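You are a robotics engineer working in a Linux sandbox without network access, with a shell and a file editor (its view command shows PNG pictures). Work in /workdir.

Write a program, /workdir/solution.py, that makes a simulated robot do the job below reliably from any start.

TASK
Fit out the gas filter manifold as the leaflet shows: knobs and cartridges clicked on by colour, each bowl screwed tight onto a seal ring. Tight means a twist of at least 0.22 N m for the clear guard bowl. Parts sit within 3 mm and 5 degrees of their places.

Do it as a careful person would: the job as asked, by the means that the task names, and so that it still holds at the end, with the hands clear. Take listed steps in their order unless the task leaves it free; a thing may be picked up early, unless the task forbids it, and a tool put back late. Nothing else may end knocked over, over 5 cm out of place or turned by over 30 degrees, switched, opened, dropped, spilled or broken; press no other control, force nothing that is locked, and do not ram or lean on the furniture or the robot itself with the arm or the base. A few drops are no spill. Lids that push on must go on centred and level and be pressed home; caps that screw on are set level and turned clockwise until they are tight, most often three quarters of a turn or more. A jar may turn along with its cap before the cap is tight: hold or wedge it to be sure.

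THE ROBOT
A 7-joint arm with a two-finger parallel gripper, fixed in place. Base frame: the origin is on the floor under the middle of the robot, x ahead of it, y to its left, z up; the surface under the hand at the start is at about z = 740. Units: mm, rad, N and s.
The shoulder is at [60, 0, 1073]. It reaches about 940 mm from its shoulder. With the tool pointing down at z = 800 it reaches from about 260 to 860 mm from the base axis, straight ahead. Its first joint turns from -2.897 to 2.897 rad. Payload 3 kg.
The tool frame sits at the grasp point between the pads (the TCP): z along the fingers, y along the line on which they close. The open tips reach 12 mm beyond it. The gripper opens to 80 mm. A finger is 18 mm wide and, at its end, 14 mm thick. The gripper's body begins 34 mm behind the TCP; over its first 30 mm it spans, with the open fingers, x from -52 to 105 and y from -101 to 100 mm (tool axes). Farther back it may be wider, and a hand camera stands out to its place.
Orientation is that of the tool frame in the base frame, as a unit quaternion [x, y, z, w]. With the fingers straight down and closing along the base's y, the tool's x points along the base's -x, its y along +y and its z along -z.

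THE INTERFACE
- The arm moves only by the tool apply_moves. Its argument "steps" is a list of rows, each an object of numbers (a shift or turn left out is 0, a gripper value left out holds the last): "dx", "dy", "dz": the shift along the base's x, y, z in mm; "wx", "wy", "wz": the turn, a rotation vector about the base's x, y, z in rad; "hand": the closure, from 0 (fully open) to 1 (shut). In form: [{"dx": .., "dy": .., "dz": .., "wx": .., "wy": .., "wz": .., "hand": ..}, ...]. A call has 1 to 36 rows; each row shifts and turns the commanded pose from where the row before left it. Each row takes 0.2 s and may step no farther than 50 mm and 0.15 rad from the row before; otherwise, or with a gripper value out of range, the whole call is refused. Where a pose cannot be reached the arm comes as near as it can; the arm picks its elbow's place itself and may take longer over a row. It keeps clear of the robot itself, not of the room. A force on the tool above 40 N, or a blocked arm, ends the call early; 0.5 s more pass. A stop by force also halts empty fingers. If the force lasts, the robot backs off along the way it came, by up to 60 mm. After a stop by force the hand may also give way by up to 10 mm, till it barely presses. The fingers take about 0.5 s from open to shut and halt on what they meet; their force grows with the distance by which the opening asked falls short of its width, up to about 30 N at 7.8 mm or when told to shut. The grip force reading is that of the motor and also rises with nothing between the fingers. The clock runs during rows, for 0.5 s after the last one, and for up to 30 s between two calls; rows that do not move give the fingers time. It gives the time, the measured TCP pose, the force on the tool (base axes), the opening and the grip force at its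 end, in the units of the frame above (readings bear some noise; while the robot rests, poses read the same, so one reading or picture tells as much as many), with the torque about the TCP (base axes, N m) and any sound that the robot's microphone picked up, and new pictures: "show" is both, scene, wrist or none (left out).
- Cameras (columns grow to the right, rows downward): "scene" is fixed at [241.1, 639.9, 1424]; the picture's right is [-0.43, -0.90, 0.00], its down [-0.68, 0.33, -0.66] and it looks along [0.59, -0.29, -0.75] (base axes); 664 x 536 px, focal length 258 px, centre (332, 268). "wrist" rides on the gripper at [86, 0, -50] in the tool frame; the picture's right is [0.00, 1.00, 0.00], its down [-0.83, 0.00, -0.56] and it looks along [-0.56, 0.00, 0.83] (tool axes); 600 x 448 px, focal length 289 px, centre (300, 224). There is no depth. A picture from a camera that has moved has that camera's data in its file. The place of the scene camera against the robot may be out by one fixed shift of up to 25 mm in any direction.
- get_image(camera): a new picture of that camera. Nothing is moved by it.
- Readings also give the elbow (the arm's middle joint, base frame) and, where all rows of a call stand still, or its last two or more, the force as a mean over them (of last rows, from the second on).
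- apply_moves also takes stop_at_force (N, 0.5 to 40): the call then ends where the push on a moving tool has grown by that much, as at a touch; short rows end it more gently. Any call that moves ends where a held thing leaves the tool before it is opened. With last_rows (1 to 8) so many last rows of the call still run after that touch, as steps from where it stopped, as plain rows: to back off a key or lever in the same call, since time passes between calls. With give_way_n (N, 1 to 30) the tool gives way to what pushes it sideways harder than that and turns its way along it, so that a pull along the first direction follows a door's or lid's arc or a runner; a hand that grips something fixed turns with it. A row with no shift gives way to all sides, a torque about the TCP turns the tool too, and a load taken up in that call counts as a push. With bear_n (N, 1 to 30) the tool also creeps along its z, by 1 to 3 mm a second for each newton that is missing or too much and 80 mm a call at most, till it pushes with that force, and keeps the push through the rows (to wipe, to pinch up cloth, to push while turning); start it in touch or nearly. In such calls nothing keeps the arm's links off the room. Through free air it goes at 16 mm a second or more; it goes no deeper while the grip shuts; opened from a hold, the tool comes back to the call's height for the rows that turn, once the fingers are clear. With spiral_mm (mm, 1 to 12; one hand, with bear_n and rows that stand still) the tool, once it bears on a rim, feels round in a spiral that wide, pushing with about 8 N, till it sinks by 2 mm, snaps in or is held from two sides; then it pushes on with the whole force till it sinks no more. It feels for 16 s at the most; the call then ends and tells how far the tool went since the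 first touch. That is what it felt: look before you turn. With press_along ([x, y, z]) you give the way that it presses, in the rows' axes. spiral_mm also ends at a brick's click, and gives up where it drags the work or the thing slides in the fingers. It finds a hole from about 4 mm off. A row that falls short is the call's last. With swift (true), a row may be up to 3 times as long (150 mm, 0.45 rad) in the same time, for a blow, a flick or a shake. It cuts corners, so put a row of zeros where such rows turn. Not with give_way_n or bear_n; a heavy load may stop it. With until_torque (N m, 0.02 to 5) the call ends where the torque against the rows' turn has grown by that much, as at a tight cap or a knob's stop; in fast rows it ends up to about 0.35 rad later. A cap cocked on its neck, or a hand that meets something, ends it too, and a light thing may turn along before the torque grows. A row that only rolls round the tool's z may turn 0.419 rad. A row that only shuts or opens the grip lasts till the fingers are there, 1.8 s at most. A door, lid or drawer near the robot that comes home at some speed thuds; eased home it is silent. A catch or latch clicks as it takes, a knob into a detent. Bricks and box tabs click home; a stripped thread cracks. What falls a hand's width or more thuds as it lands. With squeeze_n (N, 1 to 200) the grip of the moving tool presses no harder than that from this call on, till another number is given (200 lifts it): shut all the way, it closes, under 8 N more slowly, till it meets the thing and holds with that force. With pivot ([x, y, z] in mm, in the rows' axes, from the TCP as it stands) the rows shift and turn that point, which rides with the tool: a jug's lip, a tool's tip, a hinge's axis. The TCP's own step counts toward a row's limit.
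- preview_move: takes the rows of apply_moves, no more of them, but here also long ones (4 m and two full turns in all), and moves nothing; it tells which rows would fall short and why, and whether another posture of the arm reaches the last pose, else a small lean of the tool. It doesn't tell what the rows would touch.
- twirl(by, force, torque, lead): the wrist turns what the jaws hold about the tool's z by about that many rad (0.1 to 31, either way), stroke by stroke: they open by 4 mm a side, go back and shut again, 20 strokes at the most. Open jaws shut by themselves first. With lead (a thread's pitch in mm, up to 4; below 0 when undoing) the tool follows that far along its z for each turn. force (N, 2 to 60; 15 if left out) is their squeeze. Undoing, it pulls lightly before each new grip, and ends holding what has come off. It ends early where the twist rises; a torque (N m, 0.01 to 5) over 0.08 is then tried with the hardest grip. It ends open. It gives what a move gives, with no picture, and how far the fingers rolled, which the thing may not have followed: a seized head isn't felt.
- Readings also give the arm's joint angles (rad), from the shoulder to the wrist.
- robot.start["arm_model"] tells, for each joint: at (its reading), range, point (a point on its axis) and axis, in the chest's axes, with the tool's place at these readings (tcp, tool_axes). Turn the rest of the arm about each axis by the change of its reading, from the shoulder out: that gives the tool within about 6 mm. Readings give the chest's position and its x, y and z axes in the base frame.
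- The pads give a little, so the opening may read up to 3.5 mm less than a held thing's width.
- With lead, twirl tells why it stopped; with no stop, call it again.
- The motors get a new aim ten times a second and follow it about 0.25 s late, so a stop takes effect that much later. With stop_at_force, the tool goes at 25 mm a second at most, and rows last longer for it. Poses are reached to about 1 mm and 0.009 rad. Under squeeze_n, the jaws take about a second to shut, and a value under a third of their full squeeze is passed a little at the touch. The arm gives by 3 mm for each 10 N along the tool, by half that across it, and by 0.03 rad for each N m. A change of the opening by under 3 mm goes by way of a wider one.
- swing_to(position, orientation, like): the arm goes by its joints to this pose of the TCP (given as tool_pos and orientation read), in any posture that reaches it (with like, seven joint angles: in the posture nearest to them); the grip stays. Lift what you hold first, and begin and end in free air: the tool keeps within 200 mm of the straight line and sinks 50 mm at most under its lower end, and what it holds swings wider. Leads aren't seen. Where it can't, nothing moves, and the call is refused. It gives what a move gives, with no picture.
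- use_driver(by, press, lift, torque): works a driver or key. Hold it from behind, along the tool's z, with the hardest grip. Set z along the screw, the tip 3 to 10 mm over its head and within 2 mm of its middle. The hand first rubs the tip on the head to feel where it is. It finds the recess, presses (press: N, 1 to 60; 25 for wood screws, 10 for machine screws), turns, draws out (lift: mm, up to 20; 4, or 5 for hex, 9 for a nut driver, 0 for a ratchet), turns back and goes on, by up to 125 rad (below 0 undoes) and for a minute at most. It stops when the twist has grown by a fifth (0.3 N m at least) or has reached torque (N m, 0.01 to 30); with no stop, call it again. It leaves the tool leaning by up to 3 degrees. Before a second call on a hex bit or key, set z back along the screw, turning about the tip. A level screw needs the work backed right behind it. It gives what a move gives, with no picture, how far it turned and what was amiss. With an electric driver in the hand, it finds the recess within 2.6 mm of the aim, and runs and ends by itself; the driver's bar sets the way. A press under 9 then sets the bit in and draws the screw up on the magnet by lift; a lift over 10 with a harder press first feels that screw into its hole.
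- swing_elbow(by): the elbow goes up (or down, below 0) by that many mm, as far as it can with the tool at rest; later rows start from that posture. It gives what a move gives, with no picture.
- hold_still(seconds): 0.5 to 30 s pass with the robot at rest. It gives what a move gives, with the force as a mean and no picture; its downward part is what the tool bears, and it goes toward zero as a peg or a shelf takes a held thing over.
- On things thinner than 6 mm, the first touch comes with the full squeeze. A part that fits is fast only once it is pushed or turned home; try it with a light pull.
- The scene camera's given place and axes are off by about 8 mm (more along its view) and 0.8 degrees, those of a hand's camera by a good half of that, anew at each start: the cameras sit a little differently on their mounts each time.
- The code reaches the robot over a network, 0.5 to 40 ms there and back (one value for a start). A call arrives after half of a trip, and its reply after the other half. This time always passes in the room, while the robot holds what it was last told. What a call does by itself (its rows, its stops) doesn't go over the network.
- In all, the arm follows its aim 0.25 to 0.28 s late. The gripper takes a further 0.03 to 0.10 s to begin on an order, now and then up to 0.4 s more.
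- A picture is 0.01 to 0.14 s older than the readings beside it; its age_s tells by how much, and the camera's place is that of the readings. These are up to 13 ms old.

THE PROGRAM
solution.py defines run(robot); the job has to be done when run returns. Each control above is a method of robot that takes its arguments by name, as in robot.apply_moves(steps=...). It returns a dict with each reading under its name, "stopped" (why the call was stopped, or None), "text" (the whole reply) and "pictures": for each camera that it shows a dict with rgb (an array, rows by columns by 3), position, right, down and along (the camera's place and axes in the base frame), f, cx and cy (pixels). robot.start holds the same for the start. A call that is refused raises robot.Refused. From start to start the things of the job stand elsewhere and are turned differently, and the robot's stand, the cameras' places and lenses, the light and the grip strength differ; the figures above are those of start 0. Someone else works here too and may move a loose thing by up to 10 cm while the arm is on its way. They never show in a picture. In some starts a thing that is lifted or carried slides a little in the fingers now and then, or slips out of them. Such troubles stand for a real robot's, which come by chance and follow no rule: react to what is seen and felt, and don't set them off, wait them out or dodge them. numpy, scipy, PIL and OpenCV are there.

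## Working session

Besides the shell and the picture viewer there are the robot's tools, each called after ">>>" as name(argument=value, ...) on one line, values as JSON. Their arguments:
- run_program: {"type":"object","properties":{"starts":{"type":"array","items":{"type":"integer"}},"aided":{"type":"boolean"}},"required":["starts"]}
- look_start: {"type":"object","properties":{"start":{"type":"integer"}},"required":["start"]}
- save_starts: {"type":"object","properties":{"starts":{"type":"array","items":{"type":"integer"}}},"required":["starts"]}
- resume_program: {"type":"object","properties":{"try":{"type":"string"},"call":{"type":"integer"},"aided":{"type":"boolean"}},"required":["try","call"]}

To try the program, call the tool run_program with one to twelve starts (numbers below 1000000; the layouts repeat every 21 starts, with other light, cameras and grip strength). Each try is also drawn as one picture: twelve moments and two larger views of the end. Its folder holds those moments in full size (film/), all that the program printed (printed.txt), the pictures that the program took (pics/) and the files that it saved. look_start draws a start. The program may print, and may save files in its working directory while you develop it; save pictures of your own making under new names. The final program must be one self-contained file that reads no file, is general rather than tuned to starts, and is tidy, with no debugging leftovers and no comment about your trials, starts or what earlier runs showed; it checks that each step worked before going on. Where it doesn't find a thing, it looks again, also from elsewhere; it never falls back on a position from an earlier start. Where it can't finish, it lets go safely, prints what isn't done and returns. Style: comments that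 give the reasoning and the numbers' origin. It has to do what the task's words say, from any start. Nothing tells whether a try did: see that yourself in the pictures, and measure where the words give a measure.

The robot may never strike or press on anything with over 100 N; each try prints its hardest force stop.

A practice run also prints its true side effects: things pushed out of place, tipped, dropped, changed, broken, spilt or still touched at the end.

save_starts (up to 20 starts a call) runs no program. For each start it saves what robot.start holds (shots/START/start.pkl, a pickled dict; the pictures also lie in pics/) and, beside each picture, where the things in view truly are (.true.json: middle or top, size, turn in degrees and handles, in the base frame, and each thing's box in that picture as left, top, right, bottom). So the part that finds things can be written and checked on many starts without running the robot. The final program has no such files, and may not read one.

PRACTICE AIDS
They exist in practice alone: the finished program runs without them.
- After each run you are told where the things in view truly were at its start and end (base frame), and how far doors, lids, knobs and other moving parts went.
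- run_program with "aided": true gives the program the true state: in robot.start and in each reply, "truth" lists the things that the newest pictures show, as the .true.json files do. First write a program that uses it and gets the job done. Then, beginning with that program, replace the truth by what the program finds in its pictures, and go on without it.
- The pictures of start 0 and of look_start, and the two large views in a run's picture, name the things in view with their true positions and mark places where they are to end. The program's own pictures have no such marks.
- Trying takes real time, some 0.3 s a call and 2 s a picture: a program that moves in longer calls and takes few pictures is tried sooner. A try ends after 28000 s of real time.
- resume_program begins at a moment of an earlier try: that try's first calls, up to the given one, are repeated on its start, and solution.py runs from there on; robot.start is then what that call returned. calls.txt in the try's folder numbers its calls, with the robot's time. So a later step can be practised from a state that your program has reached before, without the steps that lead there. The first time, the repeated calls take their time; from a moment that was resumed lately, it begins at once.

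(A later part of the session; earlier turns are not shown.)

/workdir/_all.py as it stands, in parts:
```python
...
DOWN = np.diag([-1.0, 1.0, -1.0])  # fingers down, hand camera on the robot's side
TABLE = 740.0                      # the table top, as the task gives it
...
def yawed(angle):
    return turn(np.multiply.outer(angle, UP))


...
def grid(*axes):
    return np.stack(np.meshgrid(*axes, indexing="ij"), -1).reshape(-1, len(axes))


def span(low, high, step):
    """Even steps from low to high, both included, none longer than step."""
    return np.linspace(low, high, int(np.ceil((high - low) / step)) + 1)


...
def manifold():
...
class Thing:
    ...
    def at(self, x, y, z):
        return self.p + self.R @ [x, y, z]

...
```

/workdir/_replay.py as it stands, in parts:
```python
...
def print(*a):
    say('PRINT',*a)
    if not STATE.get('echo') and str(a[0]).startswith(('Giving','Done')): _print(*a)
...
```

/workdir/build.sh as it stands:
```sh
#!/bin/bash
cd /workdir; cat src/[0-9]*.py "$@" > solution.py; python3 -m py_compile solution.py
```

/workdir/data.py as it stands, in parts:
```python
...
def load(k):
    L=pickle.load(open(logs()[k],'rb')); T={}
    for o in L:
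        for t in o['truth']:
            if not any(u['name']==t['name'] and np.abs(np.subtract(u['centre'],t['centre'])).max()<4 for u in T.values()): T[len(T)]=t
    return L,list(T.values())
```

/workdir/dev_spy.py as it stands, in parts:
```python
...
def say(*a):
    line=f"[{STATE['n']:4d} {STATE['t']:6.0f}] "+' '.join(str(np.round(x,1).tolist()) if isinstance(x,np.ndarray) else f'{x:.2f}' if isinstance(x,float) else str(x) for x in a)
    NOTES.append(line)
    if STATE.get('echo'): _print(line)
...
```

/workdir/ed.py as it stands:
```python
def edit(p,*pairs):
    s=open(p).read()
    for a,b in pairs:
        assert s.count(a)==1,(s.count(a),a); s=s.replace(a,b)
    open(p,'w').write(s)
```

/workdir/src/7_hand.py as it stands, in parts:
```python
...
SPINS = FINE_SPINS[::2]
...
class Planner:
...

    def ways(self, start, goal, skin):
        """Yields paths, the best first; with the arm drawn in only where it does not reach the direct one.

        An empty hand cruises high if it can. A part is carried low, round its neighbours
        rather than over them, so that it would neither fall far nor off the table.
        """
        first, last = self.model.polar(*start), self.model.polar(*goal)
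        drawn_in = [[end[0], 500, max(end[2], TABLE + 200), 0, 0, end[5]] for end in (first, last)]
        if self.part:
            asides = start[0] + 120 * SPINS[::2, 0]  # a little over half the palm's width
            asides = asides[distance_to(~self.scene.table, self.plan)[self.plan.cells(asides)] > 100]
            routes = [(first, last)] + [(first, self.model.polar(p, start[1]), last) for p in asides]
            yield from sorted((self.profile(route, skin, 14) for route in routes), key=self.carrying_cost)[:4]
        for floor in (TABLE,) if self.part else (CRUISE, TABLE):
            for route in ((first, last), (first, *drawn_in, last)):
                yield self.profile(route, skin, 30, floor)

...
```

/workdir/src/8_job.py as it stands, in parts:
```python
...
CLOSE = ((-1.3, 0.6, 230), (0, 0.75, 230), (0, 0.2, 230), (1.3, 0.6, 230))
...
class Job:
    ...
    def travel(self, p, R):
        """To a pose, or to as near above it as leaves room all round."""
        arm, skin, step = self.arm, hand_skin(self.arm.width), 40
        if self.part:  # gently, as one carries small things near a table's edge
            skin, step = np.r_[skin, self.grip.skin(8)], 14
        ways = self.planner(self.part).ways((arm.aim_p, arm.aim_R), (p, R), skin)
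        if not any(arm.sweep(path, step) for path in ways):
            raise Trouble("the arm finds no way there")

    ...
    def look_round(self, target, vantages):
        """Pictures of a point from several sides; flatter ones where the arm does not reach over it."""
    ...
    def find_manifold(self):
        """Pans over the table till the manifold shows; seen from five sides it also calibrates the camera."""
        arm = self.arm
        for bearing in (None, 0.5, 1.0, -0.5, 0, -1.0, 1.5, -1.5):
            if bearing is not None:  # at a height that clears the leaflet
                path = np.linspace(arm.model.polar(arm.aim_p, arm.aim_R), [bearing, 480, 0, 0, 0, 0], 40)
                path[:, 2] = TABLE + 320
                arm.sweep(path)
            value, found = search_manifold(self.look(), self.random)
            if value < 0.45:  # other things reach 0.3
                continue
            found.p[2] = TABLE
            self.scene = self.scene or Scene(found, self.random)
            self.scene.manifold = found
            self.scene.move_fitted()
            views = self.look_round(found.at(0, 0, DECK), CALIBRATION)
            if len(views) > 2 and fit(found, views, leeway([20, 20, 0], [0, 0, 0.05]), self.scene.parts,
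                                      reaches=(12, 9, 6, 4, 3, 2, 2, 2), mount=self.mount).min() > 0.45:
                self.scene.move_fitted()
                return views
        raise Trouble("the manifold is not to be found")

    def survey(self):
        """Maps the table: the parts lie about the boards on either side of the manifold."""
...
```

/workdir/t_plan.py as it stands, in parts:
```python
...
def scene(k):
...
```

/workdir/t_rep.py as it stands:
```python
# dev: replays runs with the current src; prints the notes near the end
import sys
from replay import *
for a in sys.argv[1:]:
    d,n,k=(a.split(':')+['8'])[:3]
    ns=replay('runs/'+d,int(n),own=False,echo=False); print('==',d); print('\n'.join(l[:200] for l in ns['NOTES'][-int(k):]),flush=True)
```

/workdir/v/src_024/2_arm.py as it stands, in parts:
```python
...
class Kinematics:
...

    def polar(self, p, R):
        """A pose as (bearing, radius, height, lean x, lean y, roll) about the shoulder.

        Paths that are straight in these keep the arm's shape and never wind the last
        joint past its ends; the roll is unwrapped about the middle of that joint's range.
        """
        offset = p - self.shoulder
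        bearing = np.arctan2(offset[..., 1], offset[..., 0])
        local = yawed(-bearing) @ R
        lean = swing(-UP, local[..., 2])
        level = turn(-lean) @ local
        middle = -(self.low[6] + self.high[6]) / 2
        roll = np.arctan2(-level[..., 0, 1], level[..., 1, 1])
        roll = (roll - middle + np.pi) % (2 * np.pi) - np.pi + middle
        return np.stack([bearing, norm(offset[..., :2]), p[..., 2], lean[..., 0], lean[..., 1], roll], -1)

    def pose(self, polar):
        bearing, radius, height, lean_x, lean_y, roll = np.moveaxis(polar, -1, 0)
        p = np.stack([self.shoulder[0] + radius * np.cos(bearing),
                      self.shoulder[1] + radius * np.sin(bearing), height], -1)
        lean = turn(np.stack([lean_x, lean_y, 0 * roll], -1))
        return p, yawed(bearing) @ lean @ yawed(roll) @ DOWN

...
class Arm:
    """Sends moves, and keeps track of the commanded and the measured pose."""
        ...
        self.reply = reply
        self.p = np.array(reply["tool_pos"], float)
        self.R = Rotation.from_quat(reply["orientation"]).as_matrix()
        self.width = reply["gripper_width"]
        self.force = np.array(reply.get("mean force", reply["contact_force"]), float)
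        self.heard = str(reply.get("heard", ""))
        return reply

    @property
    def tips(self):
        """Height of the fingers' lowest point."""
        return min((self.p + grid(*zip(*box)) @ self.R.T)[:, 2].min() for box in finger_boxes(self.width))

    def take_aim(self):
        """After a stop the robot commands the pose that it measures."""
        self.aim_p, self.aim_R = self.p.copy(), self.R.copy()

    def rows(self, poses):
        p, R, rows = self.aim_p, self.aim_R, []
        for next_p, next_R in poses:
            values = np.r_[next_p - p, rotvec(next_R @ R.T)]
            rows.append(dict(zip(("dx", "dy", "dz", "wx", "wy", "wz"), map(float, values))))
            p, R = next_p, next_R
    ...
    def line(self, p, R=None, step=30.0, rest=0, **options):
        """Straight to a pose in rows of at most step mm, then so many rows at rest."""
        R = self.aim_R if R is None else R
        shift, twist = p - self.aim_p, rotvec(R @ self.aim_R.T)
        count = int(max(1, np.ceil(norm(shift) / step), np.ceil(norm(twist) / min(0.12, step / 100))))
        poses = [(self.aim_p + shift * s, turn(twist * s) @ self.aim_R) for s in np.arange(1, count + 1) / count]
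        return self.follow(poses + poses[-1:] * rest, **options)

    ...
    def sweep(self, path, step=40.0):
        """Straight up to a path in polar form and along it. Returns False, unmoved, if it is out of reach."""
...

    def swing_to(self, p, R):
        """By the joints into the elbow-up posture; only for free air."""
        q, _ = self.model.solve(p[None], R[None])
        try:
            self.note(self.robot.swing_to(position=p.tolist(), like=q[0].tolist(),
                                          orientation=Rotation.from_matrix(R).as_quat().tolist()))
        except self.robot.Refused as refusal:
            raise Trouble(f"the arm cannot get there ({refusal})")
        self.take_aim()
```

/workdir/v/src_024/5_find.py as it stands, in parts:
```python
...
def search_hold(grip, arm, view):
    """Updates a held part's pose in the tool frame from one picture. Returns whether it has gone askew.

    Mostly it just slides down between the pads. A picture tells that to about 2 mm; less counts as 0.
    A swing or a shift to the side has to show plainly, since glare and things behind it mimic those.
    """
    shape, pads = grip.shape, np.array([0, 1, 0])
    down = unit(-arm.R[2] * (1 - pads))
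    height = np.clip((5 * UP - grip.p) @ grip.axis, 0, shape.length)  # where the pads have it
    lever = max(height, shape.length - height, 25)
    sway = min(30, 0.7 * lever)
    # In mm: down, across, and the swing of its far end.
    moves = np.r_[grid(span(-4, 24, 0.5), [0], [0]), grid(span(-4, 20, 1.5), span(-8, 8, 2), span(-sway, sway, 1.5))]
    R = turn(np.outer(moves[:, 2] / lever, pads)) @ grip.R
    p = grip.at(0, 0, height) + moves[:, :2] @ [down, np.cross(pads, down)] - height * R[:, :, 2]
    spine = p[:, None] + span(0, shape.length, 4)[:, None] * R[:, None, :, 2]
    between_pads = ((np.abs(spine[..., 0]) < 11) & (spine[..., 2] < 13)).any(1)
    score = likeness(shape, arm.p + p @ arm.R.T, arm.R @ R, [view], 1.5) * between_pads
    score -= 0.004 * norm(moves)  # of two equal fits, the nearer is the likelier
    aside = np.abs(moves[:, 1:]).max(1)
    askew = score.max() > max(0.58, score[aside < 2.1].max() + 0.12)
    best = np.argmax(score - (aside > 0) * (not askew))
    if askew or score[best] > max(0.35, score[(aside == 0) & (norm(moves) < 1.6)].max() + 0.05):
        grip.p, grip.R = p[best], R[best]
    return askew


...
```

```bash
cd /workdir && python3 - <<'E'
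import pickle,glob
L=pickle.load(open('runs/029_start158/log.pkl','rb'))
for n,(name,k,r) in enumerate(L):
    if name=='twirl': print(n,k,r['text'][:900],'\n')
for d in sorted(glob.glob('runs/02[2369]_*')):
    try: M=pickle.load(open(d+'/log.pkl','rb'))
    except FileNotFoundError: continue
    for n,(name,k,r) in enumerate(M):
        if name=='twirl' and isinstance(r,dict) and (abs(r['joint angles'][2])>0.35 or r['joint angles'][6]>1 or not r['stopped'] and 0): print(d,n,k['by'],M[n-1][2]['joint angles'][6],r['joint angles'],r['stopped'],r.get('fingers rolled'),r.get('strokes'))
E
```

```text
518 {'by': 12.0, 'force': 25, 'torque': 0.3, 'lead': 2.0} t: 1017.7
tool_pos: [634.7, 72.4, 882.2]
orientation: [-0.278, 0.96, -0.004, -0.006]
contact_force: [0.3, 0.0, 0.1]
mean force: [0.06, 0.15, 0.1]
ft_torque: [-0.01, -0.01, -0.01]
gripper_width: 61.2
gripper_force: 0.1
joint angles: [0.302, 0.37, -0.176, 2.105, 0.084, 0.684, -0.492]
elbow: [242.8, 42.7, 1340.3]
chest position: [0.1, -0.0, 1073.1]
chest axes: [[1.0, 0.0, 0.0], [0.0, 1.0, 0.0], [0.0, 0.0, 1.0]]
fingers rolled: 12.008
strokes: 6 

519 {'by': 12.0, 'force': 25, 'torque': 0.3, 'lead': 2.0} t: 1055.1
tool_pos: [634.7, 73.1, 880.6]
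orientation: [-0.28, 0.96, -0.003, -0.008]
contact_force: [-0.6, 0.4, -0.1]
mean force: [0.12, 0.2, 0.14]
ft_torque: [-0.02, 0.0, 0.01]
gripper_width: 61.1
gripper_force: 0.1
joint angles: [0.215, 0.37, -0.087, 2.101, 0.037, 0.688, -0.463]
elbow: [248.3, 31.5, 1334.7]
chest position: [0.1, -0.0, 1073.1]
chest axes: [[1.0, 0.0, 0.0], [0.0, 1.0, 0.0], [0.0, 0.0, 1.0]]
fingers rolled: 7.121
strokes: 5
stopped: the twist at the wrist rose to the torque asked for 

544 {'by': 12.0, 'force': 25, 'torque': 0.3, 'lead': 2.0} t: 1143.4
tool_pos: [635.0, 160.2, 882.6]
orientation: [0.856, 0.516, -0.007, -0.006]
contact_force: [0.2, -0.3, -0.5]
mean force: [-0.39, 0.26, 0.07]
ft_torque: [-0.01, -0.01, 0.0]
gripper_width: 61.8
gripper_force: 0.1
joint angles: [0.82, 0.482, -0.571, 2.018, 0.384, 0.764, 2.072]
elbow: [233.2, 120.6, 1322.8]
chest position: [0.1, -0.0, 1073.1]
chest axes: [[1.0, 0.0, 0.0], [0.0, 1.0, 0.0], [0.0, 0.0, 1.0]]
fingers rolled: 12.008
strokes: 5 

545 {'by': 12.0, 'force': 25, 'torque': 0.3, 'lead': 2.0} t: 1216.4
tool_pos: [634.0, 160.3, 880.8]
orientation: [0.926, 0.377, 0.002, -0.001]
contact_force: [-0.6, 0.2, 0.1]
mean force: [0.07, -0.02, 0.3]
ft_torque: [-0.04, -0.01, -0.01]
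gripper_width: 61.7
gripper_force: 0.1
joint angles: [1.422, 1.14, -1.36, 1.955, 1.232, 1.23, 1.941]
elbow: [184.5, 279.6, 1187.3]
chest position: [0.1, -0.0, 1073.1]
chest axes: [[1.0, 0.0, 0.0], [0.0, 1.0, 0.0], [0.0, 0.0, 1.0]]
fingers rolled: 6.423
strokes: 10
stopped: the twist at the wrist rose to the torque asked for 

runs/022_start106 408 12.0 -0.148 [0.92, 0.38, -0.546, 2.149, 0.305, 0.684, 2.094] it has come off its thread and is still held 2.443 2
runs/022_start107 419 12.0 -0.482 [0.869, 0.403, -0.433, 2.098, 0.239, 0.693, 1.826] None 12.008 5
runs/022_start108 455 12.0 0.014 [1.518, 0.869, -1.288, 2.149, 1.056, 1.011, 2.072] None 9.46 9
runs/022_start109 511 12.0 -0.635 [-0.033, 0.501, -0.579, 1.997, 0.384, 0.761, 1.738] None 12.008 5
runs/022_start109 610 12.0 -0.421 [0.049, 0.546, -0.538, 1.913, 0.391, 0.782, 1.892] None 12.008 5
runs/022_start113 853 12.0 -0.257 [1.552, 0.51, -0.541, 1.965, 0.382, 0.775, 2.077] None 12.008 5
runs/022_start115 687 12.0 -0.45 [0.672, 0.768, 0.421, 1.499, -0.349, 0.963, -0.723] the twist at the wrist rose to the torque asked for 6.702 5
runs/022_start115 753 12.0 -0.15 [0.855, 0.819, 0.356, 1.386, -0.302, 0.983, -0.581] None 12.008 6
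runs/022_start115 754 12.0 -0.581 [0.805, 0.831, 0.424, 1.395, -0.368, 0.979, -0.747] the twist at the wrist rose to the torque asked for 6.702 5
runs/022_start116 460 12.0 -1.019 [0.553, 0.415, -0.288, 2.051, 0.164, 0.696, 1.433] None 12.008 5
runs/022_start116 461 12.0 1.433 [0.764, 0.461, -0.506, 2.037, 0.316, 0.726, 1.115] the twist at the wrist rose to the torque asked for 6.283 4
runs/023_start108 523 12.0 -0.588 [0.878, 0.408, -0.447, 2.091, 0.265, 0.703, 1.815] None 12.008 5
runs/023_start113 463 12.0 -0.367 [1.236, 0.424, -0.351, 2.047, 0.218, 0.705, 2.019] None 12.008 5
runs/023_start113 498 12.0 -0.244 [1.557, 0.504, -0.546, 1.974, 0.372, 0.761, 2.072] None 12.008 5
runs/023_start117 368 12.0 -0.354 [1.379, 0.452, -0.415, 2.016, 0.265, 0.723, 2.072] None 12.008 5
runs/023_start117 507 12.0 -0.494 [0.923, 0.606, 0.358, 1.751, -0.265, 0.85, -0.679] the twist at the wrist rose to the torque asked for 6.877 5
runs/023_start119 399 12.0 -0.262 [1.342, 0.443, -0.398, 2.023, 0.253, 0.721, 2.073] None 12.008 5
runs/023_start120 574 12.0 -0.646 [0.724, 0.63, 0.394, 1.731, -0.312, 0.82, -0.796] the twist at the wrist rose to the torque asked for 7.051 5
runs/023_start122 371 12.0 -0.267 [1.415, 0.475, -0.621, 2.051, 0.408, 0.733, 2.073] None 12.008 5
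runs/023_start122 410 12.0 -0.326 [1.321, 0.447, -0.379, 2.011, 0.244, 0.74, 2.079] None 12.008 5
runs/023_start122 411 12.0 2.079 [1.827, 0.682, -0.944, 1.969, 0.74, 0.899, 0.45] the twist at the wrist rose to the torque asked for 6.754 9
runs/023_start125 402 12.0 -0.375 [0.757, 0.476, -0.424, 1.986, 0.291, 0.728, 1.965] None 12.008 5
runs/026_start138 341 12.0 -0.351 [1.332, 0.45, -0.368, 2.009, 0.251, 0.731, 2.072] None 12.008 5
runs/026_start138 482 12.0 -0.497 [0.918, 0.606, 0.363, 1.751, -0.258, 0.855, -0.728] the twist at the wrist rose to the torque asked for 6.877 5
runs/026_start140 432 12.0 -0.271 [1.326, 0.438, -0.377, 2.035, 0.237, 0.696, 2.08] None 12.008 5
runs/026_start141 589 12.0 -0.641 [0.747, 0.632, 0.37, 1.719, -0.298, 0.834, -0.778] the twist at the wrist rose to the torque asked for 7.051 5
runs/026_start143 429 12.0 -0.063 [1.902, 0.911, -1.218, 1.99, 1.033, 1.047, 2.063] None 9.39 9
runs/026_start143 460 12.0 -0.353 [1.311, 0.438, -0.368, 2.026, 0.248, 0.721, 2.068] None 12.008 5
runs/026_start144 350 12.0 -0.234 [1.079, 0.415, -0.759, 2.189, 0.445, 0.7, 2.079] None 12.008 5
runs/026_start145 583 12.0 -0.473 [0.93, 0.607, 0.351, 1.747, -0.276, 0.853, -0.654] the twist at the wrist rose to the torque asked for 6.877 5
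runs/026_start148 470 12.0 -0.394 [0.642, 0.286, -0.405, 2.271, 0.18, 0.609, 0.216] the twist at the wrist rose to the torque asked for 7.767 5
runs/026_start148 651 12.0 -0.134 [1.051, 0.492, -0.557, 2.002, 0.38, 0.747, 2.07] None 12.008 5
runs/026_start149 429 12.0 -0.815 [0.766, 0.316, -0.464, 2.234, 0.244, 0.627, 1.662] None 12.008 5
runs/026_start149 461 12.0 -0.614 [0.859, 0.394, -0.422, 2.103, 0.237, 0.693, 1.838] None 12.008 5
runs/029_start150 510 12.0 -0.356 [0.815, 0.393, -0.384, 2.093, 0.236, 0.707, 2.077] None 12.008 5
runs/029_start151 464 12.0 -0.412 [-0.014, 0.506, -0.604, 1.998, 0.415, 0.768, 1.974] None 12.008 5
runs/029_start151 567 12.0 -0.483 [0.045, 0.552, -0.534, 1.901, 0.372, 0.796, 1.89] None 12.008 5
runs/029_start153 501 12.0 -0.309 [0.764, 0.515, -0.36, 1.904, 0.244, 0.759, 2.073] None 12.008 5
runs/029_start155 496 12.0 -0.209 [1.532, 0.504, -0.52, 1.967, 0.354, 0.766, 2.072] None 12.008 5
runs/029_start157 494 12.0 -0.445 [0.681, 0.759, 0.41, 1.508, -0.346, 0.96, -0.667] the twist at the wrist rose to the torque asked for 6.702 5
runs/029_start157 553 12.0 -0.101 [0.848, 0.824, 0.374, 1.377, -0.333, 1.004, -0.559] None 12.008 6
runs/029_start157 554 12.0 -0.559 [0.808, 0.841, 0.428, 1.372, -0.382, 1.016, -0.737] the twist at the wrist rose to the torque asked for 6.702 5
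runs/029_start158 544 12.0 -0.257 [0.82, 0.482, -0.571, 2.018, 0.384, 0.764, 2.072] None 12.008 5
runs/029_start158 545 12.0 2.072 [1.422, 1.14, -1.36, 1.955, 1.232, 1.23, 1.941] the twist at the wrist rose to the torque asked for 6.423 10
runs/029_start159 351 12.0 -0.358 [1.384, 0.456, -0.421, 2.016, 0.276, 0.719, 2.066] None 12.008 5
runs/029_start159 491 12.0 -0.497 [0.88, 0.606, 0.403, 1.772, -0.309, 0.822, -0.611] the twist at the wrist rose to the torque asked for 6.859 5
```

```bash
cd /workdir && python3 - <<'E'
import pickle,glob,numpy as np
rows=[]
for d in sorted(glob.glob('runs/02[12369]_*')):
    try: M=pickle.load(open(d+'/log.pkl','rb'))
    except FileNotFoundError: continue
    for n,(name,k,r) in enumerate(M):
        if name=='twirl' and isinstance(r,dict) and k['by']>0:
            a=M[n-1][2]['joint angles']; b=r['joint angles']
            rows.append((M[n-1][0]=='twirl',a[6],b[6],a[2],b[2],r.get('fingers rolled'),r.get('strokes'),np.hypot(*r['tool_pos'][:2]),r['elbow'][2]))
rows=np.array(rows,float); np.set_printoptions(precision=2,suppress=True,linewidth=150)
import matplotlib; matplotlib.use('Agg'); import matplotlib.pyplot as plt
f,ax=plt.subplots(1,3,figsize=(16,6))
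for s,m in ((0,'o'),(1,'x')):
    r=rows[rows[:,0]==s]
    ax[0].scatter(r[:,1],r[:,2],c=r[:,6],marker=m,vmin=3,vmax=10); ax[1].scatter(r[:,1],r[:,4]-r[:,3],c=r[:,6],marker=m,vmin=3,vmax=10); ax[2].scatter(r[:,7],r[:,2],c=r[:,6],marker=m,vmin=3,vmax=10)
ax[0].set_xlabel('q7 start');ax[0].set_ylabel('q7 end');ax[1].set_ylabel('dq3');ax[2].set_xlabel('radius')
plt.savefig('/tmp/tw.png',dpi=80); print(len(rows),rows[:,8].min())
E
```

```text
Traceback (most recent call last):
  File "<stdin>", line 11, in <module>
ModuleNotFoundError: No module named 'matplotlib'
```

```bash
cd /workdir && python3 - <<'E'
import pickle,glob,numpy as np
rows=[]
for d in sorted(glob.glob('runs/02[12369]_*')):
    try: M=pickle.load(open(d+'/log.pkl','rb'))
    except FileNotFoundError: continue
    for n,(name,k,r) in enumerate(M):
        if name=='twirl' and isinstance(r,dict) and k['by']>0:
            a=M[n-1][2]['joint angles']; b=r['joint angles']
            rows.append((M[n-1][0]=='twirl',a[6],b[6],a[2],b[2],r.get('fingers rolled'),r.get('strokes'),np.hypot(*r['tool_pos'][:2]),r['elbow'][2]))
rows=np.array(rows,float); np.set_printoptions(precision=2,suppress=True,linewidth=150,threshold=99999)
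r=rows[rows[:,0]==0]; r=r[np.argsort(r[:,1])]
for x in r: print(f"{x[1]:.2f}>{x[2]:.1f}/{x[6]:.0f}/R{x[7]:.0f}",end='  ')
print('\nsecond')
r=rows[rows[:,0]==1]; r=r[np.argsort(r[:,1])]
for x in r[r[:,1]>0]: print(f"{x[1]:.2f}>{x[2]:.1f}/{x[6]:.0f} q3 {x[3]:.1f}>{x[4]:.1f} {x[5]:.1f}",end=' | ')
print(len(rows),rows[:,8].min())
E
```

```text
-1.02>1.4/5/R653  -0.81>1.7/5/R605  -0.64>1.7/5/R654  -0.64>1.7/5/R655  -0.61>1.8/5/R635  -0.59>1.8/5/R637  -0.56>-1.1/6/R622  -0.50>1.9/5/R654  -0.48>1.9/5/R682  -0.48>1.8/5/R636  -0.42>1.9/5/R681  -0.42>1.9/5/R682  -0.41>2.0/5/R654  -0.38>2.0/5/R668  -0.37>2.0/5/R635  -0.36>2.1/5/R638  -0.36>2.1/5/R636  -0.35>2.1/5/R638  -0.35>2.1/5/R636  -0.35>2.1/5/R639  -0.33>2.1/5/R637  -0.31>2.1/5/R686  -0.30>2.0/5/R638  -0.28>-0.7/6/R724  -0.27>2.1/5/R638  -0.27>2.1/5/R637  -0.27>2.1/5/R635  -0.26>2.1/5/R637  -0.26>-0.6/6/R688  -0.26>2.1/5/R644  -0.26>2.1/5/R655  -0.24>-0.7/6/R685  -0.24>2.1/5/R643  -0.24>-0.6/6/R689  -0.23>2.1/5/R610  -0.21>-0.7/6/R635  -0.21>-0.7/6/R670  -0.21>2.1/5/R645  -0.19>-0.7/6/R668  -0.18>-0.7/6/R606  -0.18>-0.8/6/R588  -0.18>-0.6/6/R704  -0.17>-0.6/6/R703  -0.16>-0.7/6/R651  -0.15>-0.7/6/R651  -0.15>-0.7/6/R649  -0.15>-0.6/6/R762  -0.15>-0.7/6/R622  -0.15>-0.7/6/R651  -0.15>2.1/2/R624  -0.14>-0.7/6/R589  -0.14>-0.7/6/R669  -0.13>2.1/5/R658  -0.13>-0.7/6/R640  -0.13>-0.6/6/R666  -0.13>-0.7/6/R640  -0.11>-0.7/6/R686  -0.10>-0.5/6/R634  -0.10>-0.6/6/R761  -0.09>-0.5/6/R701  -0.09>-0.5/6/R723  -0.09>-0.7/6/R638  -0.08>-0.6/6/R664  -0.07>-0.5/6/R657  -0.07>-0.6/6/R682  -0.07>-0.7/6/R640  -0.07>-0.6/6/R665  -0.07>-0.7/6/R686  -0.07>-0.7/6/R681  -0.07>-0.7/6/R646  -0.06>2.1/9/R635  -0.06>-0.7/6/R640  -0.06>-0.5/6/R702  -0.05>-0.6/6/R638  -0.05>-0.5/6/R656  -0.05>-0.6/6/R658  -0.05>-0.5/6/R702  -0.04>-0.5/6/R702  -0.04>-0.5/6/R702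  -0.04>-0.5/6/R679  -0.04>-0.5/6/R702  -0.04>-0.5/6/R634  -0.04>-0.5/6/R657  -0.03>-0.5/6/R643  -0.03>-0.5/6/R644  -0.02>-0.4/6/R725  -0.02>-0.7/6/R596  -0.02>-0.5/6/R700  -0.01>-0.5/6/R683  -0.01>-0.5/6/R744  -0.01>-0.7/6/R639  -0.01>-0.5/6/R680  -0.00>-0.6/6/R606  -0.00>-0.4/6/R742  0.01>-0.6/6/R635  0.01>-0.5/6/R681  0.01>2.1/9/R606  0.02>-0.6/6/R638  0.02>-0.5/6/R682  0.02>-0.4/6/R736  0.03>-0.6/6/R606  0.03>-0.5/6/R652  0.03>-0.5/6/R681  0.03>-0.5/6/R681  0.03>-0.5/6/R682  0.04>-0.5/6/R682  0.05>-0.5/6/R588  0.05>-0.5/6/R635  0.05>-0.5/6/R635  0.05>-0.6/6/R609  0.05>-0.6/6/R609  0.05>-0.5/6/R658  0.06>-0.5/6/R652  0.07>-0.5/6/R685  0.07>-0.5/6/R681  0.08>-0.5/6/R700  0.08>-0.5/6/R702  0.08>-0.5/6/R639  0.08>-0.5/6/R657  0.08>-0.4/6/R590  0.09>-0.5/6/R655  0.09>-0.4/6/R589  0.10>-0.5/6/R638  0.10>-0.5/6/R653  0.11>-0.5/6/R639  0.11>-0.4/6/R646  0.11>-0.4/6/R646  0.12>-0.4/6/R646  0.13>-0.4/6/R588  0.13>-0.4/6/R734  0.13>-0.5/6/R668  0.14>-0.5/6/R669  0.14>-0.5/6/R655  0.14>-0.5/6/R669  0.14>-0.4/6/R646  0.14>-0.4/6/R725  0.15>-0.4/6/R646  0.15>-0.5/6/R669  0.15>-0.5/6/R655  0.15>-0.5/6/R635  0.16>-0.5/6/R669  0.17>-0.5/6/R655  0.18>-0.4/6/R637  0.18>-0.4/6/R597  0.18>-0.4/6/R647  0.19>-0.4/6/R647  0.19>-0.3/6/R665  0.20>-0.3/6/R663  0.20>-0.2/6/R685  0.20>-0.4/6/R597  0.21>-0.4/6/R609  0.25>-0.2/6/R621  0.27>-0.3/6/R597  0.29>-0.2/6/R636  0.32>-0.3/6/R609  0.33>-0.2/6/R605  
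second
1.43>1.1/4 q3 -0.3>-0.5 6.3 | 1.66>-0.6/5 q3 -0.5>-0.1 6.9 | 1.73>-0.4/5 q3 -0.6>-0.2 6.7 | 1.74>-0.4/5 q3 -0.6>-0.2 6.7 | 1.81>-0.3/5 q3 -0.4>-0.1 6.7 | 1.83>-0.3/5 q3 -0.4>-0.1 6.7 | 1.84>-0.3/5 q3 -0.4>-0.1 6.7 | 1.88>-1.2/5 q3 -0.5>0.1 6.9 | 1.89>-1.2/5 q3 -0.5>0.1 6.9 | 1.89>-1.2/5 q3 -0.5>0.0 6.9 | 1.93>-0.3/5 q3 -0.3>-0.2 6.7 | 1.97>-1.2/5 q3 -0.4>0.1 7.0 | 1.97>-1.1/5 q3 -0.6>-0.0 6.8 | 2.02>-1.1/5 q3 -0.4>0.1 7.0 | 2.03>-1.0/5 q3 -0.7>-0.1 6.8 | 2.06>-1.1/6 q3 -1.2>0.1 9.5 | 2.07>-1.0/5 q3 -0.4>0.2 6.8 | 2.07>-1.1/5 q3 -0.4>0.1 6.9 | 2.07>-0.9/5 q3 -0.6>0.1 6.8 | 2.07>-0.9/5 q3 -0.5>0.2 6.8 | 2.07>-1.0/5 q3 -0.4>0.3 6.8 | 2.07>-1.3/6 q3 -1.3>-0.2 9.5 | 2.07>-1.1/5 q3 -0.4>0.1 6.9 | 2.07>-0.9/5 q3 -0.5>0.2 6.8 | 2.07>1.9/10 q3 -0.6>-1.4 6.4 | 2.07>-1.0/5 q3 -0.4>0.3 6.8 | 2.07>-1.0/5 q3 -0.4>0.2 6.8 | 2.07>-0.8/5 q3 -0.4>0.3 6.9 | 2.07>-1.0/5 q3 -0.6>0.1 6.8 | 2.08>-1.0/5 q3 -0.5>0.1 6.8 | 2.08>-1.1/5 q3 -0.4>-0.0 6.9 | 2.08>0.5/9 q3 -0.4>-0.9 6.8 | 2.08>-0.9/5 q3 -0.8>-0.1 6.8 | 2.08>-1.1/5 q3 -0.4>0.1 6.9 | 2.09>-0.9/1 q3 -0.5>0.0 0.7 | 314 1187.3
```

```bash
cd /workdir && python3 - <<'E'
from ed import edit
edit('src/2_arm.py',
('''    def polar(self, p, R):
        """A pose as (bearing, radius, height, lean x, lean y, roll) about the shoulder.

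        Paths that are straight in these keep the arm's shape and never wind the last
        joint past its ends; the roll is unwrapped about the middle of that joint's range.
        """
''','''    def polar(self, p, R, last_joint=None):
        """A pose as (bearing, radius, height, lean x, lean y, roll) about the shoulder.

        Paths that are straight in these keep the arm's shape and never wind the last joint past
        its ends; the roll is unwrapped about that joint's angle, or else the middle of its range.
        """
'''),
('''        middle = -(self.low[6] + self.high[6]) / 2
''','''        middle = -(self.low[6] + self.high[6]) / 2 if last_joint is None else -last_joint
'''),
('''    def take_aim(self):
''','''    @property
    def polar(self):
        """The commanded pose, with the roll wound as it really is: a twirl may leave it at its very end."""
        return self.model.polar(self.aim_p, self.aim_R, self.reply["joint angles"][6])

    def take_aim(self):
'''),
('''    def swing_to(self, p, R):
''','''    def unwind(self):
        """Out of an awkward posture into an easy one. A swing may sink 50 mm, so it starts well over the leaflet."""
        self.line(np.r_[self.aim_p[:2], TABLE + 380])
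        self.take_aim()
        self.swing_to(*self.model.pose(np.array([self.polar[0], 450, TABLE + 380, 0, 0, 0])))

    def swing_to(self, p, R):
'''))
edit('src/7_hand.py',
('''    def ways(self, start, goal, skin):
        """Yields paths, the best first;''','''    def ways(self, first, last, skin):
        """Yields paths between polar poses, the best first;'''),
(''' with the arm drawn in only where it does not reach the direct one.
''',''' the arm is drawn in only if it must be.
'''),
('''        first, last = self.model.polar(*start), self.model.polar(*goal)
''',''),
('''            asides = start[0] + 120 * SPINS[::2, 0]''','''            start, R = self.model.pose(first)
            asides = start + 120 * SPINS[::2, 0]'''),
('''self.model.polar(p, start[1])''','''self.model.polar(p, R, -first[5])'''))
edit('src/8_job.py',
('''.ways((arm.aim_p, arm.aim_R), (p, R), skin)
        if not any(arm.sweep(path, step) for path in ways):
''','''.ways(arm.polar, arm.model.polar(p, R), skin)
        if not any(arm.sweep(path, step) for path in ways):
            arm.unwind()
'''),
('''np.linspace(arm.model.polar(arm.aim_p, arm.aim_R), [''','''np.linspace(arm.polar, ['''))
edit('src/5_find.py',
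('''    moves = np.r_[grid(span(-4, 24, 0.5), [0], [0]), grid(span(-4, 20, 1.5), span(-8, 8, 2), span(-sway, sway, 1.5))]
''','''    moves = grid(span(-4, 24, 0.5), [0], [0])
    if shape.kind != "knob":  # a knob has no lever to swing by, and glare on its top would pass for that
        moves = np.r_[moves, grid(span(-4, 20, 1.5), span(-8, 8, 2), span(-sway, sway, 1.5))]
'''))
E
grep -n "ways(" *.py src/*.py | grep -v "^solution\|^_"; cat > x_wind.py <<'E'


# dev: winds joint 7 against its end, then travels (with and without the unwrapping)
def _wind_run(self):
    arm = self.arm
    arm.line(np.r_[arm.p[:2], max(arm.p[2], TABLE + 300)])
    self.survey()
    for broken in (False, True):
        target = self.scene.manifold.at(25, 88, 190)
        self.travel(target, yawed(arm.model.polar(target, DOWN)[0]) @ DOWN)
        for _ in range(9):
            arm.line(arm.aim_p, yawed(-0.33) @ arm.aim_R)
        arm.take_aim()
        say('WOUND', np.array(arm.reply['joint angles']), arm.polar, arm.model.polar(arm.p, arm.R))
        if broken:
            Arm.polar = property(lambda s: s.model.polar(s.aim_p, s.aim_R))
        views = self.look_round(self.scene.manifold.at(0, 0, 60), CLOSE)
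        say('VIEWS', len(views), np.array(arm.reply['joint angles']))
Job.run = _wind_run
E
./build.sh dev_spy.py x_wind.py; python3 t_rep.py 029_start133:150:6 029_start153:182:5 029_start158:547:4
```

```text
t_carry.py:13:        e=K.polar(*start),K.polar(*end); t0=time.time(); best=next(P.ways(start,end,skin)); dt=time.time()-t0
src/7_hand.py:101:    def ways(self, first, last, skin):
src/8_job.py:35:        ways = self.planner(self.part).ways(arm.polar, arm.model.polar(p, R), skin)
DIVERGED at 150 preview_move apply_moves
== 029_start133
[ 138    246]   flip knob 1 home 1.00 short 0.79
[ 140    252]   like orange knob 1.00
[ 146    261]  gripped w 23.70 grip [0.1, -0.0, 14.1]
[ 146    261] GOAL seat [-36.0, 0.0, 40.0] 0
[ 149    267]   held orange knob w 23.70 slide 2.50
[ 149    267]   manifold moved [-0.4, -0.3, 0.0] share [86.0, 86.0]
DIVERGED at 182 preview_move apply_moves
== 029_start153
[ 169    356]   like orange knob 0.99
[ 174    364]  gripped w 23.30 grip [-4.6, 0.0, 8.3]
[ 174    364] GOAL stand [-150.0, 37.0, 12.0] 17
[ 179    372] swing
[ 181    374]   held orange knob w 23.30 slide 0.00
== 029_start158
[ 545   1216] twirl 6.42 10 [634.0, 160.3, 880.8] [-0.04, -0.01, -0.01]
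[ 546   1218] SEATED bowl
[ 546   1218] HUNT [-7.0, 481.0, 23.0] ['bowl']
[ 547   1218] short row 3, 4, 5, 6, 7, 8, 9, 10, 11, 12, 13, 14, 15, 16, 17, 18, 19, 20, 21, 22, 23, 24, 25 (row 3: joint 7 at its end (1 is at the shoulder); short by 15
```

```bash
cd /workdir && python3 - <<'E'
from ed import edit
edit('src/5_find.py',
('''    moves = grid(span(-4, 24, 0.5), [0], [0])
    if shape.kind != "knob":  # a knob has no lever to swing by, and glare on its top would pass for that
        moves = np.r_[moves, grid(span(-4, 20, 1.5), span(-8, 8, 2), span(-sway, sway, 1.5))]
''','''    moves = np.r_[grid(span(-4, 24, 0.5), [0], [0]), grid(span(-4, 20, 1.5), span(-8, 8, 2), span(-sway, sway, 1.5))]
    if shape.kind == "knob":  # it has no lever to swing by, and glare on its top would pass for a swing or a rise
        moves = grid(span(-1.5, 24, 0.5), [0], [0])
'''))
E
./build.sh dev_spy.py x_wind.py; python3 t_rep.py 029_start133:150:3
```

```text
DIVERGED at 150 preview_move apply_moves
== 029_start133
[ 146    261] GOAL seat [-36.0, 0.0, 40.0] 0
[ 149    267]   held orange knob w 23.70 slide 0.00
[ 149    267]   manifold moved [-0.4, -0.3, 0.0] share [88.0, 87.0]
```

>>> run_program(starts=[158,122], aided=true)

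```text
start 158: the program ran to its end; ended at 140 s after 100 calls; force stops 0; side effects: none; picture: runs/030_start158/film.png
truly, at the start (base frame, mm): black seal ring middle [528.0, 536.0, 760.0], turned -91.0 degrees; black seal ring middle [527.0, 462.0, 760.0], turned -91.0 degrees; black seal ring middle [526.0, 388.0, 760.0], turned -91.0 degrees; blue valve knob middle [468.0, -140.0, 752.0], turned -95.0 degrees; blue oil cartridge middle [580.0, -161.0, 797.0], turned 25.0 degrees; clear guard bowl middle [604.0, 641.0, 762.0], turned -178.0 degrees; orange valve knob middle [553.0, -84.0, 758.0], turned -122.0 degrees; orange water cartridge middle [585.0, -281.0, 787.0], turned -87.0 degrees; clear guard bowl middle [620.0, 437.0, 809.0], turned -7.0 degrees; green valve knob middle [483.0, -284.0, 748.0], turned -162.0 degrees; green oxygen cartridge middle [683.0, -84.0, 787.0], turned 143.0 degrees; clear guard bowl middle [711.0, 404.0, 799.0], turned -60.0 degrees; filter manifold middle [610.0, 160.0, 764.0], turned -90.0 degrees; cartridge board middle [570.0, -150.0, 749.0], turned -90.0 degrees; gas filter leaflet middle [867.0, -65.0, 873.0], turned -103.0 degrees
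truly, at the end (base frame, mm): black seal ring middle [528.0, 536.0, 760.0], turned -91.0 degrees; black seal ring middle [527.0, 462.0, 760.0], turned -91.0 degrees; black seal ring middle [526.0, 388.0, 760.0], turned -91.0 degrees; blue valve knob middle [468.0, -140.0, 752.0], turned -95.0 degrees; blue oil cartridge middle [580.0, -161.0, 797.0], turned 25.0 degrees; clear guard bowl middle [604.0, 641.0, 762.0], turned -178.0 degrees; orange valve knob middle [553.0, -84.0, 758.0], turned -122.0 degrees; orange water cartridge middle [585.0, -281.0, 787.0], turned -87.0 degrees; clear guard bowl middle [620.0, 437.0, 809.0], turned -7.0 degrees; green valve knob middle [483.0, -284.0, 748.0], turned -162.0 degrees; green oxygen cartridge middle [683.0, -84.0, 787.0], turned 143.0 degrees; clear guard bowl middle [711.0, 404.0, 799.0], turned -60.0 degrees; filter manifold middle [610.0, 160.0, 764.0], turned -90.0 degrees; gas filter leaflet middle [867.0, -65.0, 873.0], turned -103.0 degrees; cartridge board middle [570.0, -150.0, 749.0], turned -90.0 degrees; bowl board middle [565.0, 462.0, 751.0], turned -91.0 degrees

start 122: the program ran to its end; ended at 142 s after 100 calls; force stops 0; side effects: none; picture: runs/030_start122/film.png
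truly, at the start (base frame, mm): black seal ring middle [60.0, 691.0, 760.0], turned -43.0 degrees; black seal ring middle [113.0, 640.0, 760.0], turned -43.0 degrees; black seal ring middle [167.0, 590.0, 760.0], turned -43.0 degrees; blue valve knob middle [489.0, 157.0, 748.0], turned -34.0 degrees; blue oil cartridge middle [675.0, 258.0, 797.0], turned 169.0 degrees; clear guard bowl middle [66.0, 784.0, 799.0], turned -77.0 degrees; orange valve knob middle [448.0, 211.0, 748.0], turned 127.0 degrees; orange water cartridge middle [685.0, 186.0, 797.0], turned -154.0 degrees; clear guard bowl middle [214.0, 826.0, 761.0], turned 140.0 degrees; green valve knob middle [661.0, 81.0, 748.0], turned -70.0 degrees; green oxygen cartridge middle [578.0, 286.0, 797.0], turned 143.0 degrees; clear guard bowl middle [259.0, 744.0, 799.0], turned 56.0 degrees; filter manifold middle [389.0, 474.0, 764.0], turned -45.0 degrees; cartridge board middle [590.0, 229.0, 749.0], turned -44.0 degrees; gas filter leaflet middle [770.0, 541.0, 873.0], turned -44.0 degrees; bowl board middle [139.0, 668.0, 751.0], turned -43.0 degrees
truly, at the end (base frame, mm): black seal ring middle [60.0, 691.0, 760.0], turned -43.0 degrees; black seal ring middle [113.0, 640.0, 760.0], turned -43.0 degrees; black seal ring middle [167.0, 590.0, 760.0], turned -43.0 degrees; blue valve knob middle [489.0, 157.0, 748.0], turned -34.0 degrees; blue oil cartridge middle [675.0, 258.0, 797.0], turned 169.0 degrees; clear guard bowl middle [66.0, 784.0, 799.0], turned -77.0 degrees; orange valve knob middle [448.0, 211.0, 748.0], turned 127.0 degrees; orange water cartridge middle [685.0, 186.0, 797.0], turned -154.0 degrees; clear guard bowl middle [214.0, 826.0, 761.0], turned 140.0 degrees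; green valve knob middle [661.0, 81.0, 748.0], turned -70.0 degrees; green oxygen cartridge middle [578.0, 286.0, 797.0], turned 143.0 degrees; clear guard bowl middle [259.0, 744.0, 799.0], turned 56.0 degrees; filter manifold middle [389.0, 474.0, 764.0], turned -45.0 degrees; cartridge board middle [590.0, 229.0, 749.0], turned -44.0 degrees; gas filter leaflet middle [770.0, 541.0, 873.0], turned -44.0 degrees; bowl board middle [139.0, 668.0, 751.0], turned -43.0 degrees
```

```bash
cd /workdir; for s in 158 122; do echo == $s; sed -n '/SURVEY/,$p' runs/030_start$s/notes.txt | cut -c1-230; done; ls runs | tail -4
```

```text
== 158
[  48     55] SURVEY 12 mount [3.2, 0.1, -8.2] [-1.4, 3.2, 1.7] ['blue knob:89', 'bowl:92']
[  59     90] WOUND [1.5, 1.5, -1.7, 1.8, 1.5, 1.7, 2.1] [0.4, 625.6, 934.9, 0.0, 0.0, -2.8] [0.4, 625.6, 934.9, 0.0, 0.0, 3.5]
[  63     98] swing
[  74    110] VIEWS 4 [0.0, 0.2, 0.2, 2.2, -0.1, 0.8, -1.3]
[  85    123] WOUND [1.5, 1.5, -1.7, 1.8, 1.5, 1.7, 2.1] [0.4, 626.7, 931.1, 0.0, -0.0, -2.8] [0.4, 626.7, 931.1, 0.0, -0.0, 3.5]
[  86    123] short row 2, 3, 4, 5, 6, 7, 8, 9, 10, 11, 12, 13 (row 2: joint 7 at its end (1 is at the shoulder); short by 4.0 mm and 0.244 rad; another posture of the ar
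[  87    123] short row 4, 5, 6, 7, 8, 9, 10, 11, 12, 13, 14, 15, 16 (row 4: joint 2, 7 at its end (1 is at the shoulder); short by 1.0 mm and 0.192 rad; another posture 
[  88    123] short row 2, 3, 4, 5, 6, 7, 8, 9, 10, 11, 12, 13 (row 2: joint 7 at its end (1 is at the shoulder); short by 4.0 mm and 0.244 rad; another posture of the ar
[  89    123] short row 4, 5, 6, 7, 8, 9, 10, 11, 12, 13, 14, 15, 16 (row 4: joint 2, 7 at its end (1 is at the shoulder); short by 1.0 mm and 0.192 rad; another posture 
[  91    130] swing
[  91    130] PRINT One view is left out: the arm finds no way there.
[ 100    140] VIEWS 3 [0.1, 0.2, 0.1, 2.2, -0.0, 0.8, -1.4]
[ 100    140] END real 186.35
== 122
[  48     53] SURVEY 12 mount [4.0, -2.7, 2.5] [-5.9, -3.3, -0.9] ['bowl:91']
[  59     92] WOUND [2.2, 1.5, -1.7, 1.8, 1.5, 1.6, 2.1] [1.1, 622.7, 933.7, -0.0, 0.0, -2.8] [1.1, 622.7, 933.7, -0.0, 0.0, 3.5]
[  63    101] swing
[  74    113] VIEWS 4 [0.6, 0.2, 0.3, 2.1, -0.1, 0.8, -1.3]
[  85    127] WOUND [2.2, 1.5, -1.6, 1.8, 1.5, 1.6, 2.1] [1.1, 622.4, 930.3, 0.0, -0.0, -2.8] [1.1, 622.4, 930.3, 0.0, -0.0, 3.5]
[  86    127] short row 2, 3, 4, 5, 6, 7, 8, 9, 10, 11, 12, 13 (row 2: joint 7 at its end (1 is at the shoulder); short by 3.0 mm and 0.244 rad; another posture of the ar
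[  87    127] short row 3, 4, 5, 6, 7, 8, 9, 10, 11, 12, 13, 14, 15 (row 3: the arm would meet the robot's body; short by 32.0 mm and 0.087 rad; another posture of the ar
[  88    127] short row 2, 3, 4, 5, 6, 7, 8, 9, 10, 11, 12, 13 (row 2: joint 7 at its end (1 is at the shoulder); short by 3.0 mm and 0.244 rad; another posture of the ar
[  89    127] short row 3, 4, 5, 6, 7, 8, 9, 10, 11, 12, 13, 14, 15 (row 3: the arm would meet the robot's body; short by 32.0 mm and 0.087 rad; another posture of the ar
[  91    133] swing
[  91    133] PRINT One view is left out: the arm finds no way there.
[ 100    142] VIEWS 3 [0.7, 0.2, 0.2, 2.1, -0.1, 0.8, -1.3]
[ 100    142] END real 195.40
029_start158
029_start159
030_start122
030_start158
```

```bash
cd /workdir; ./build.sh dev_spy.py; rm -rf v/src_031; cp -r src v/src_031; tail -5 solution.py
```

```text
    except Exception:
        say(traceback.format_exc()); _print(traceback.format_exc().strip().splitlines()[-1][:150])
    say('END real',time.time()-t0)
    if not STATE.get('echo'):
        pickle.dump(LOG,open('log.pkl','wb')); open('notes.txt','w').write('\n'.join(NOTES)+'\n')
```

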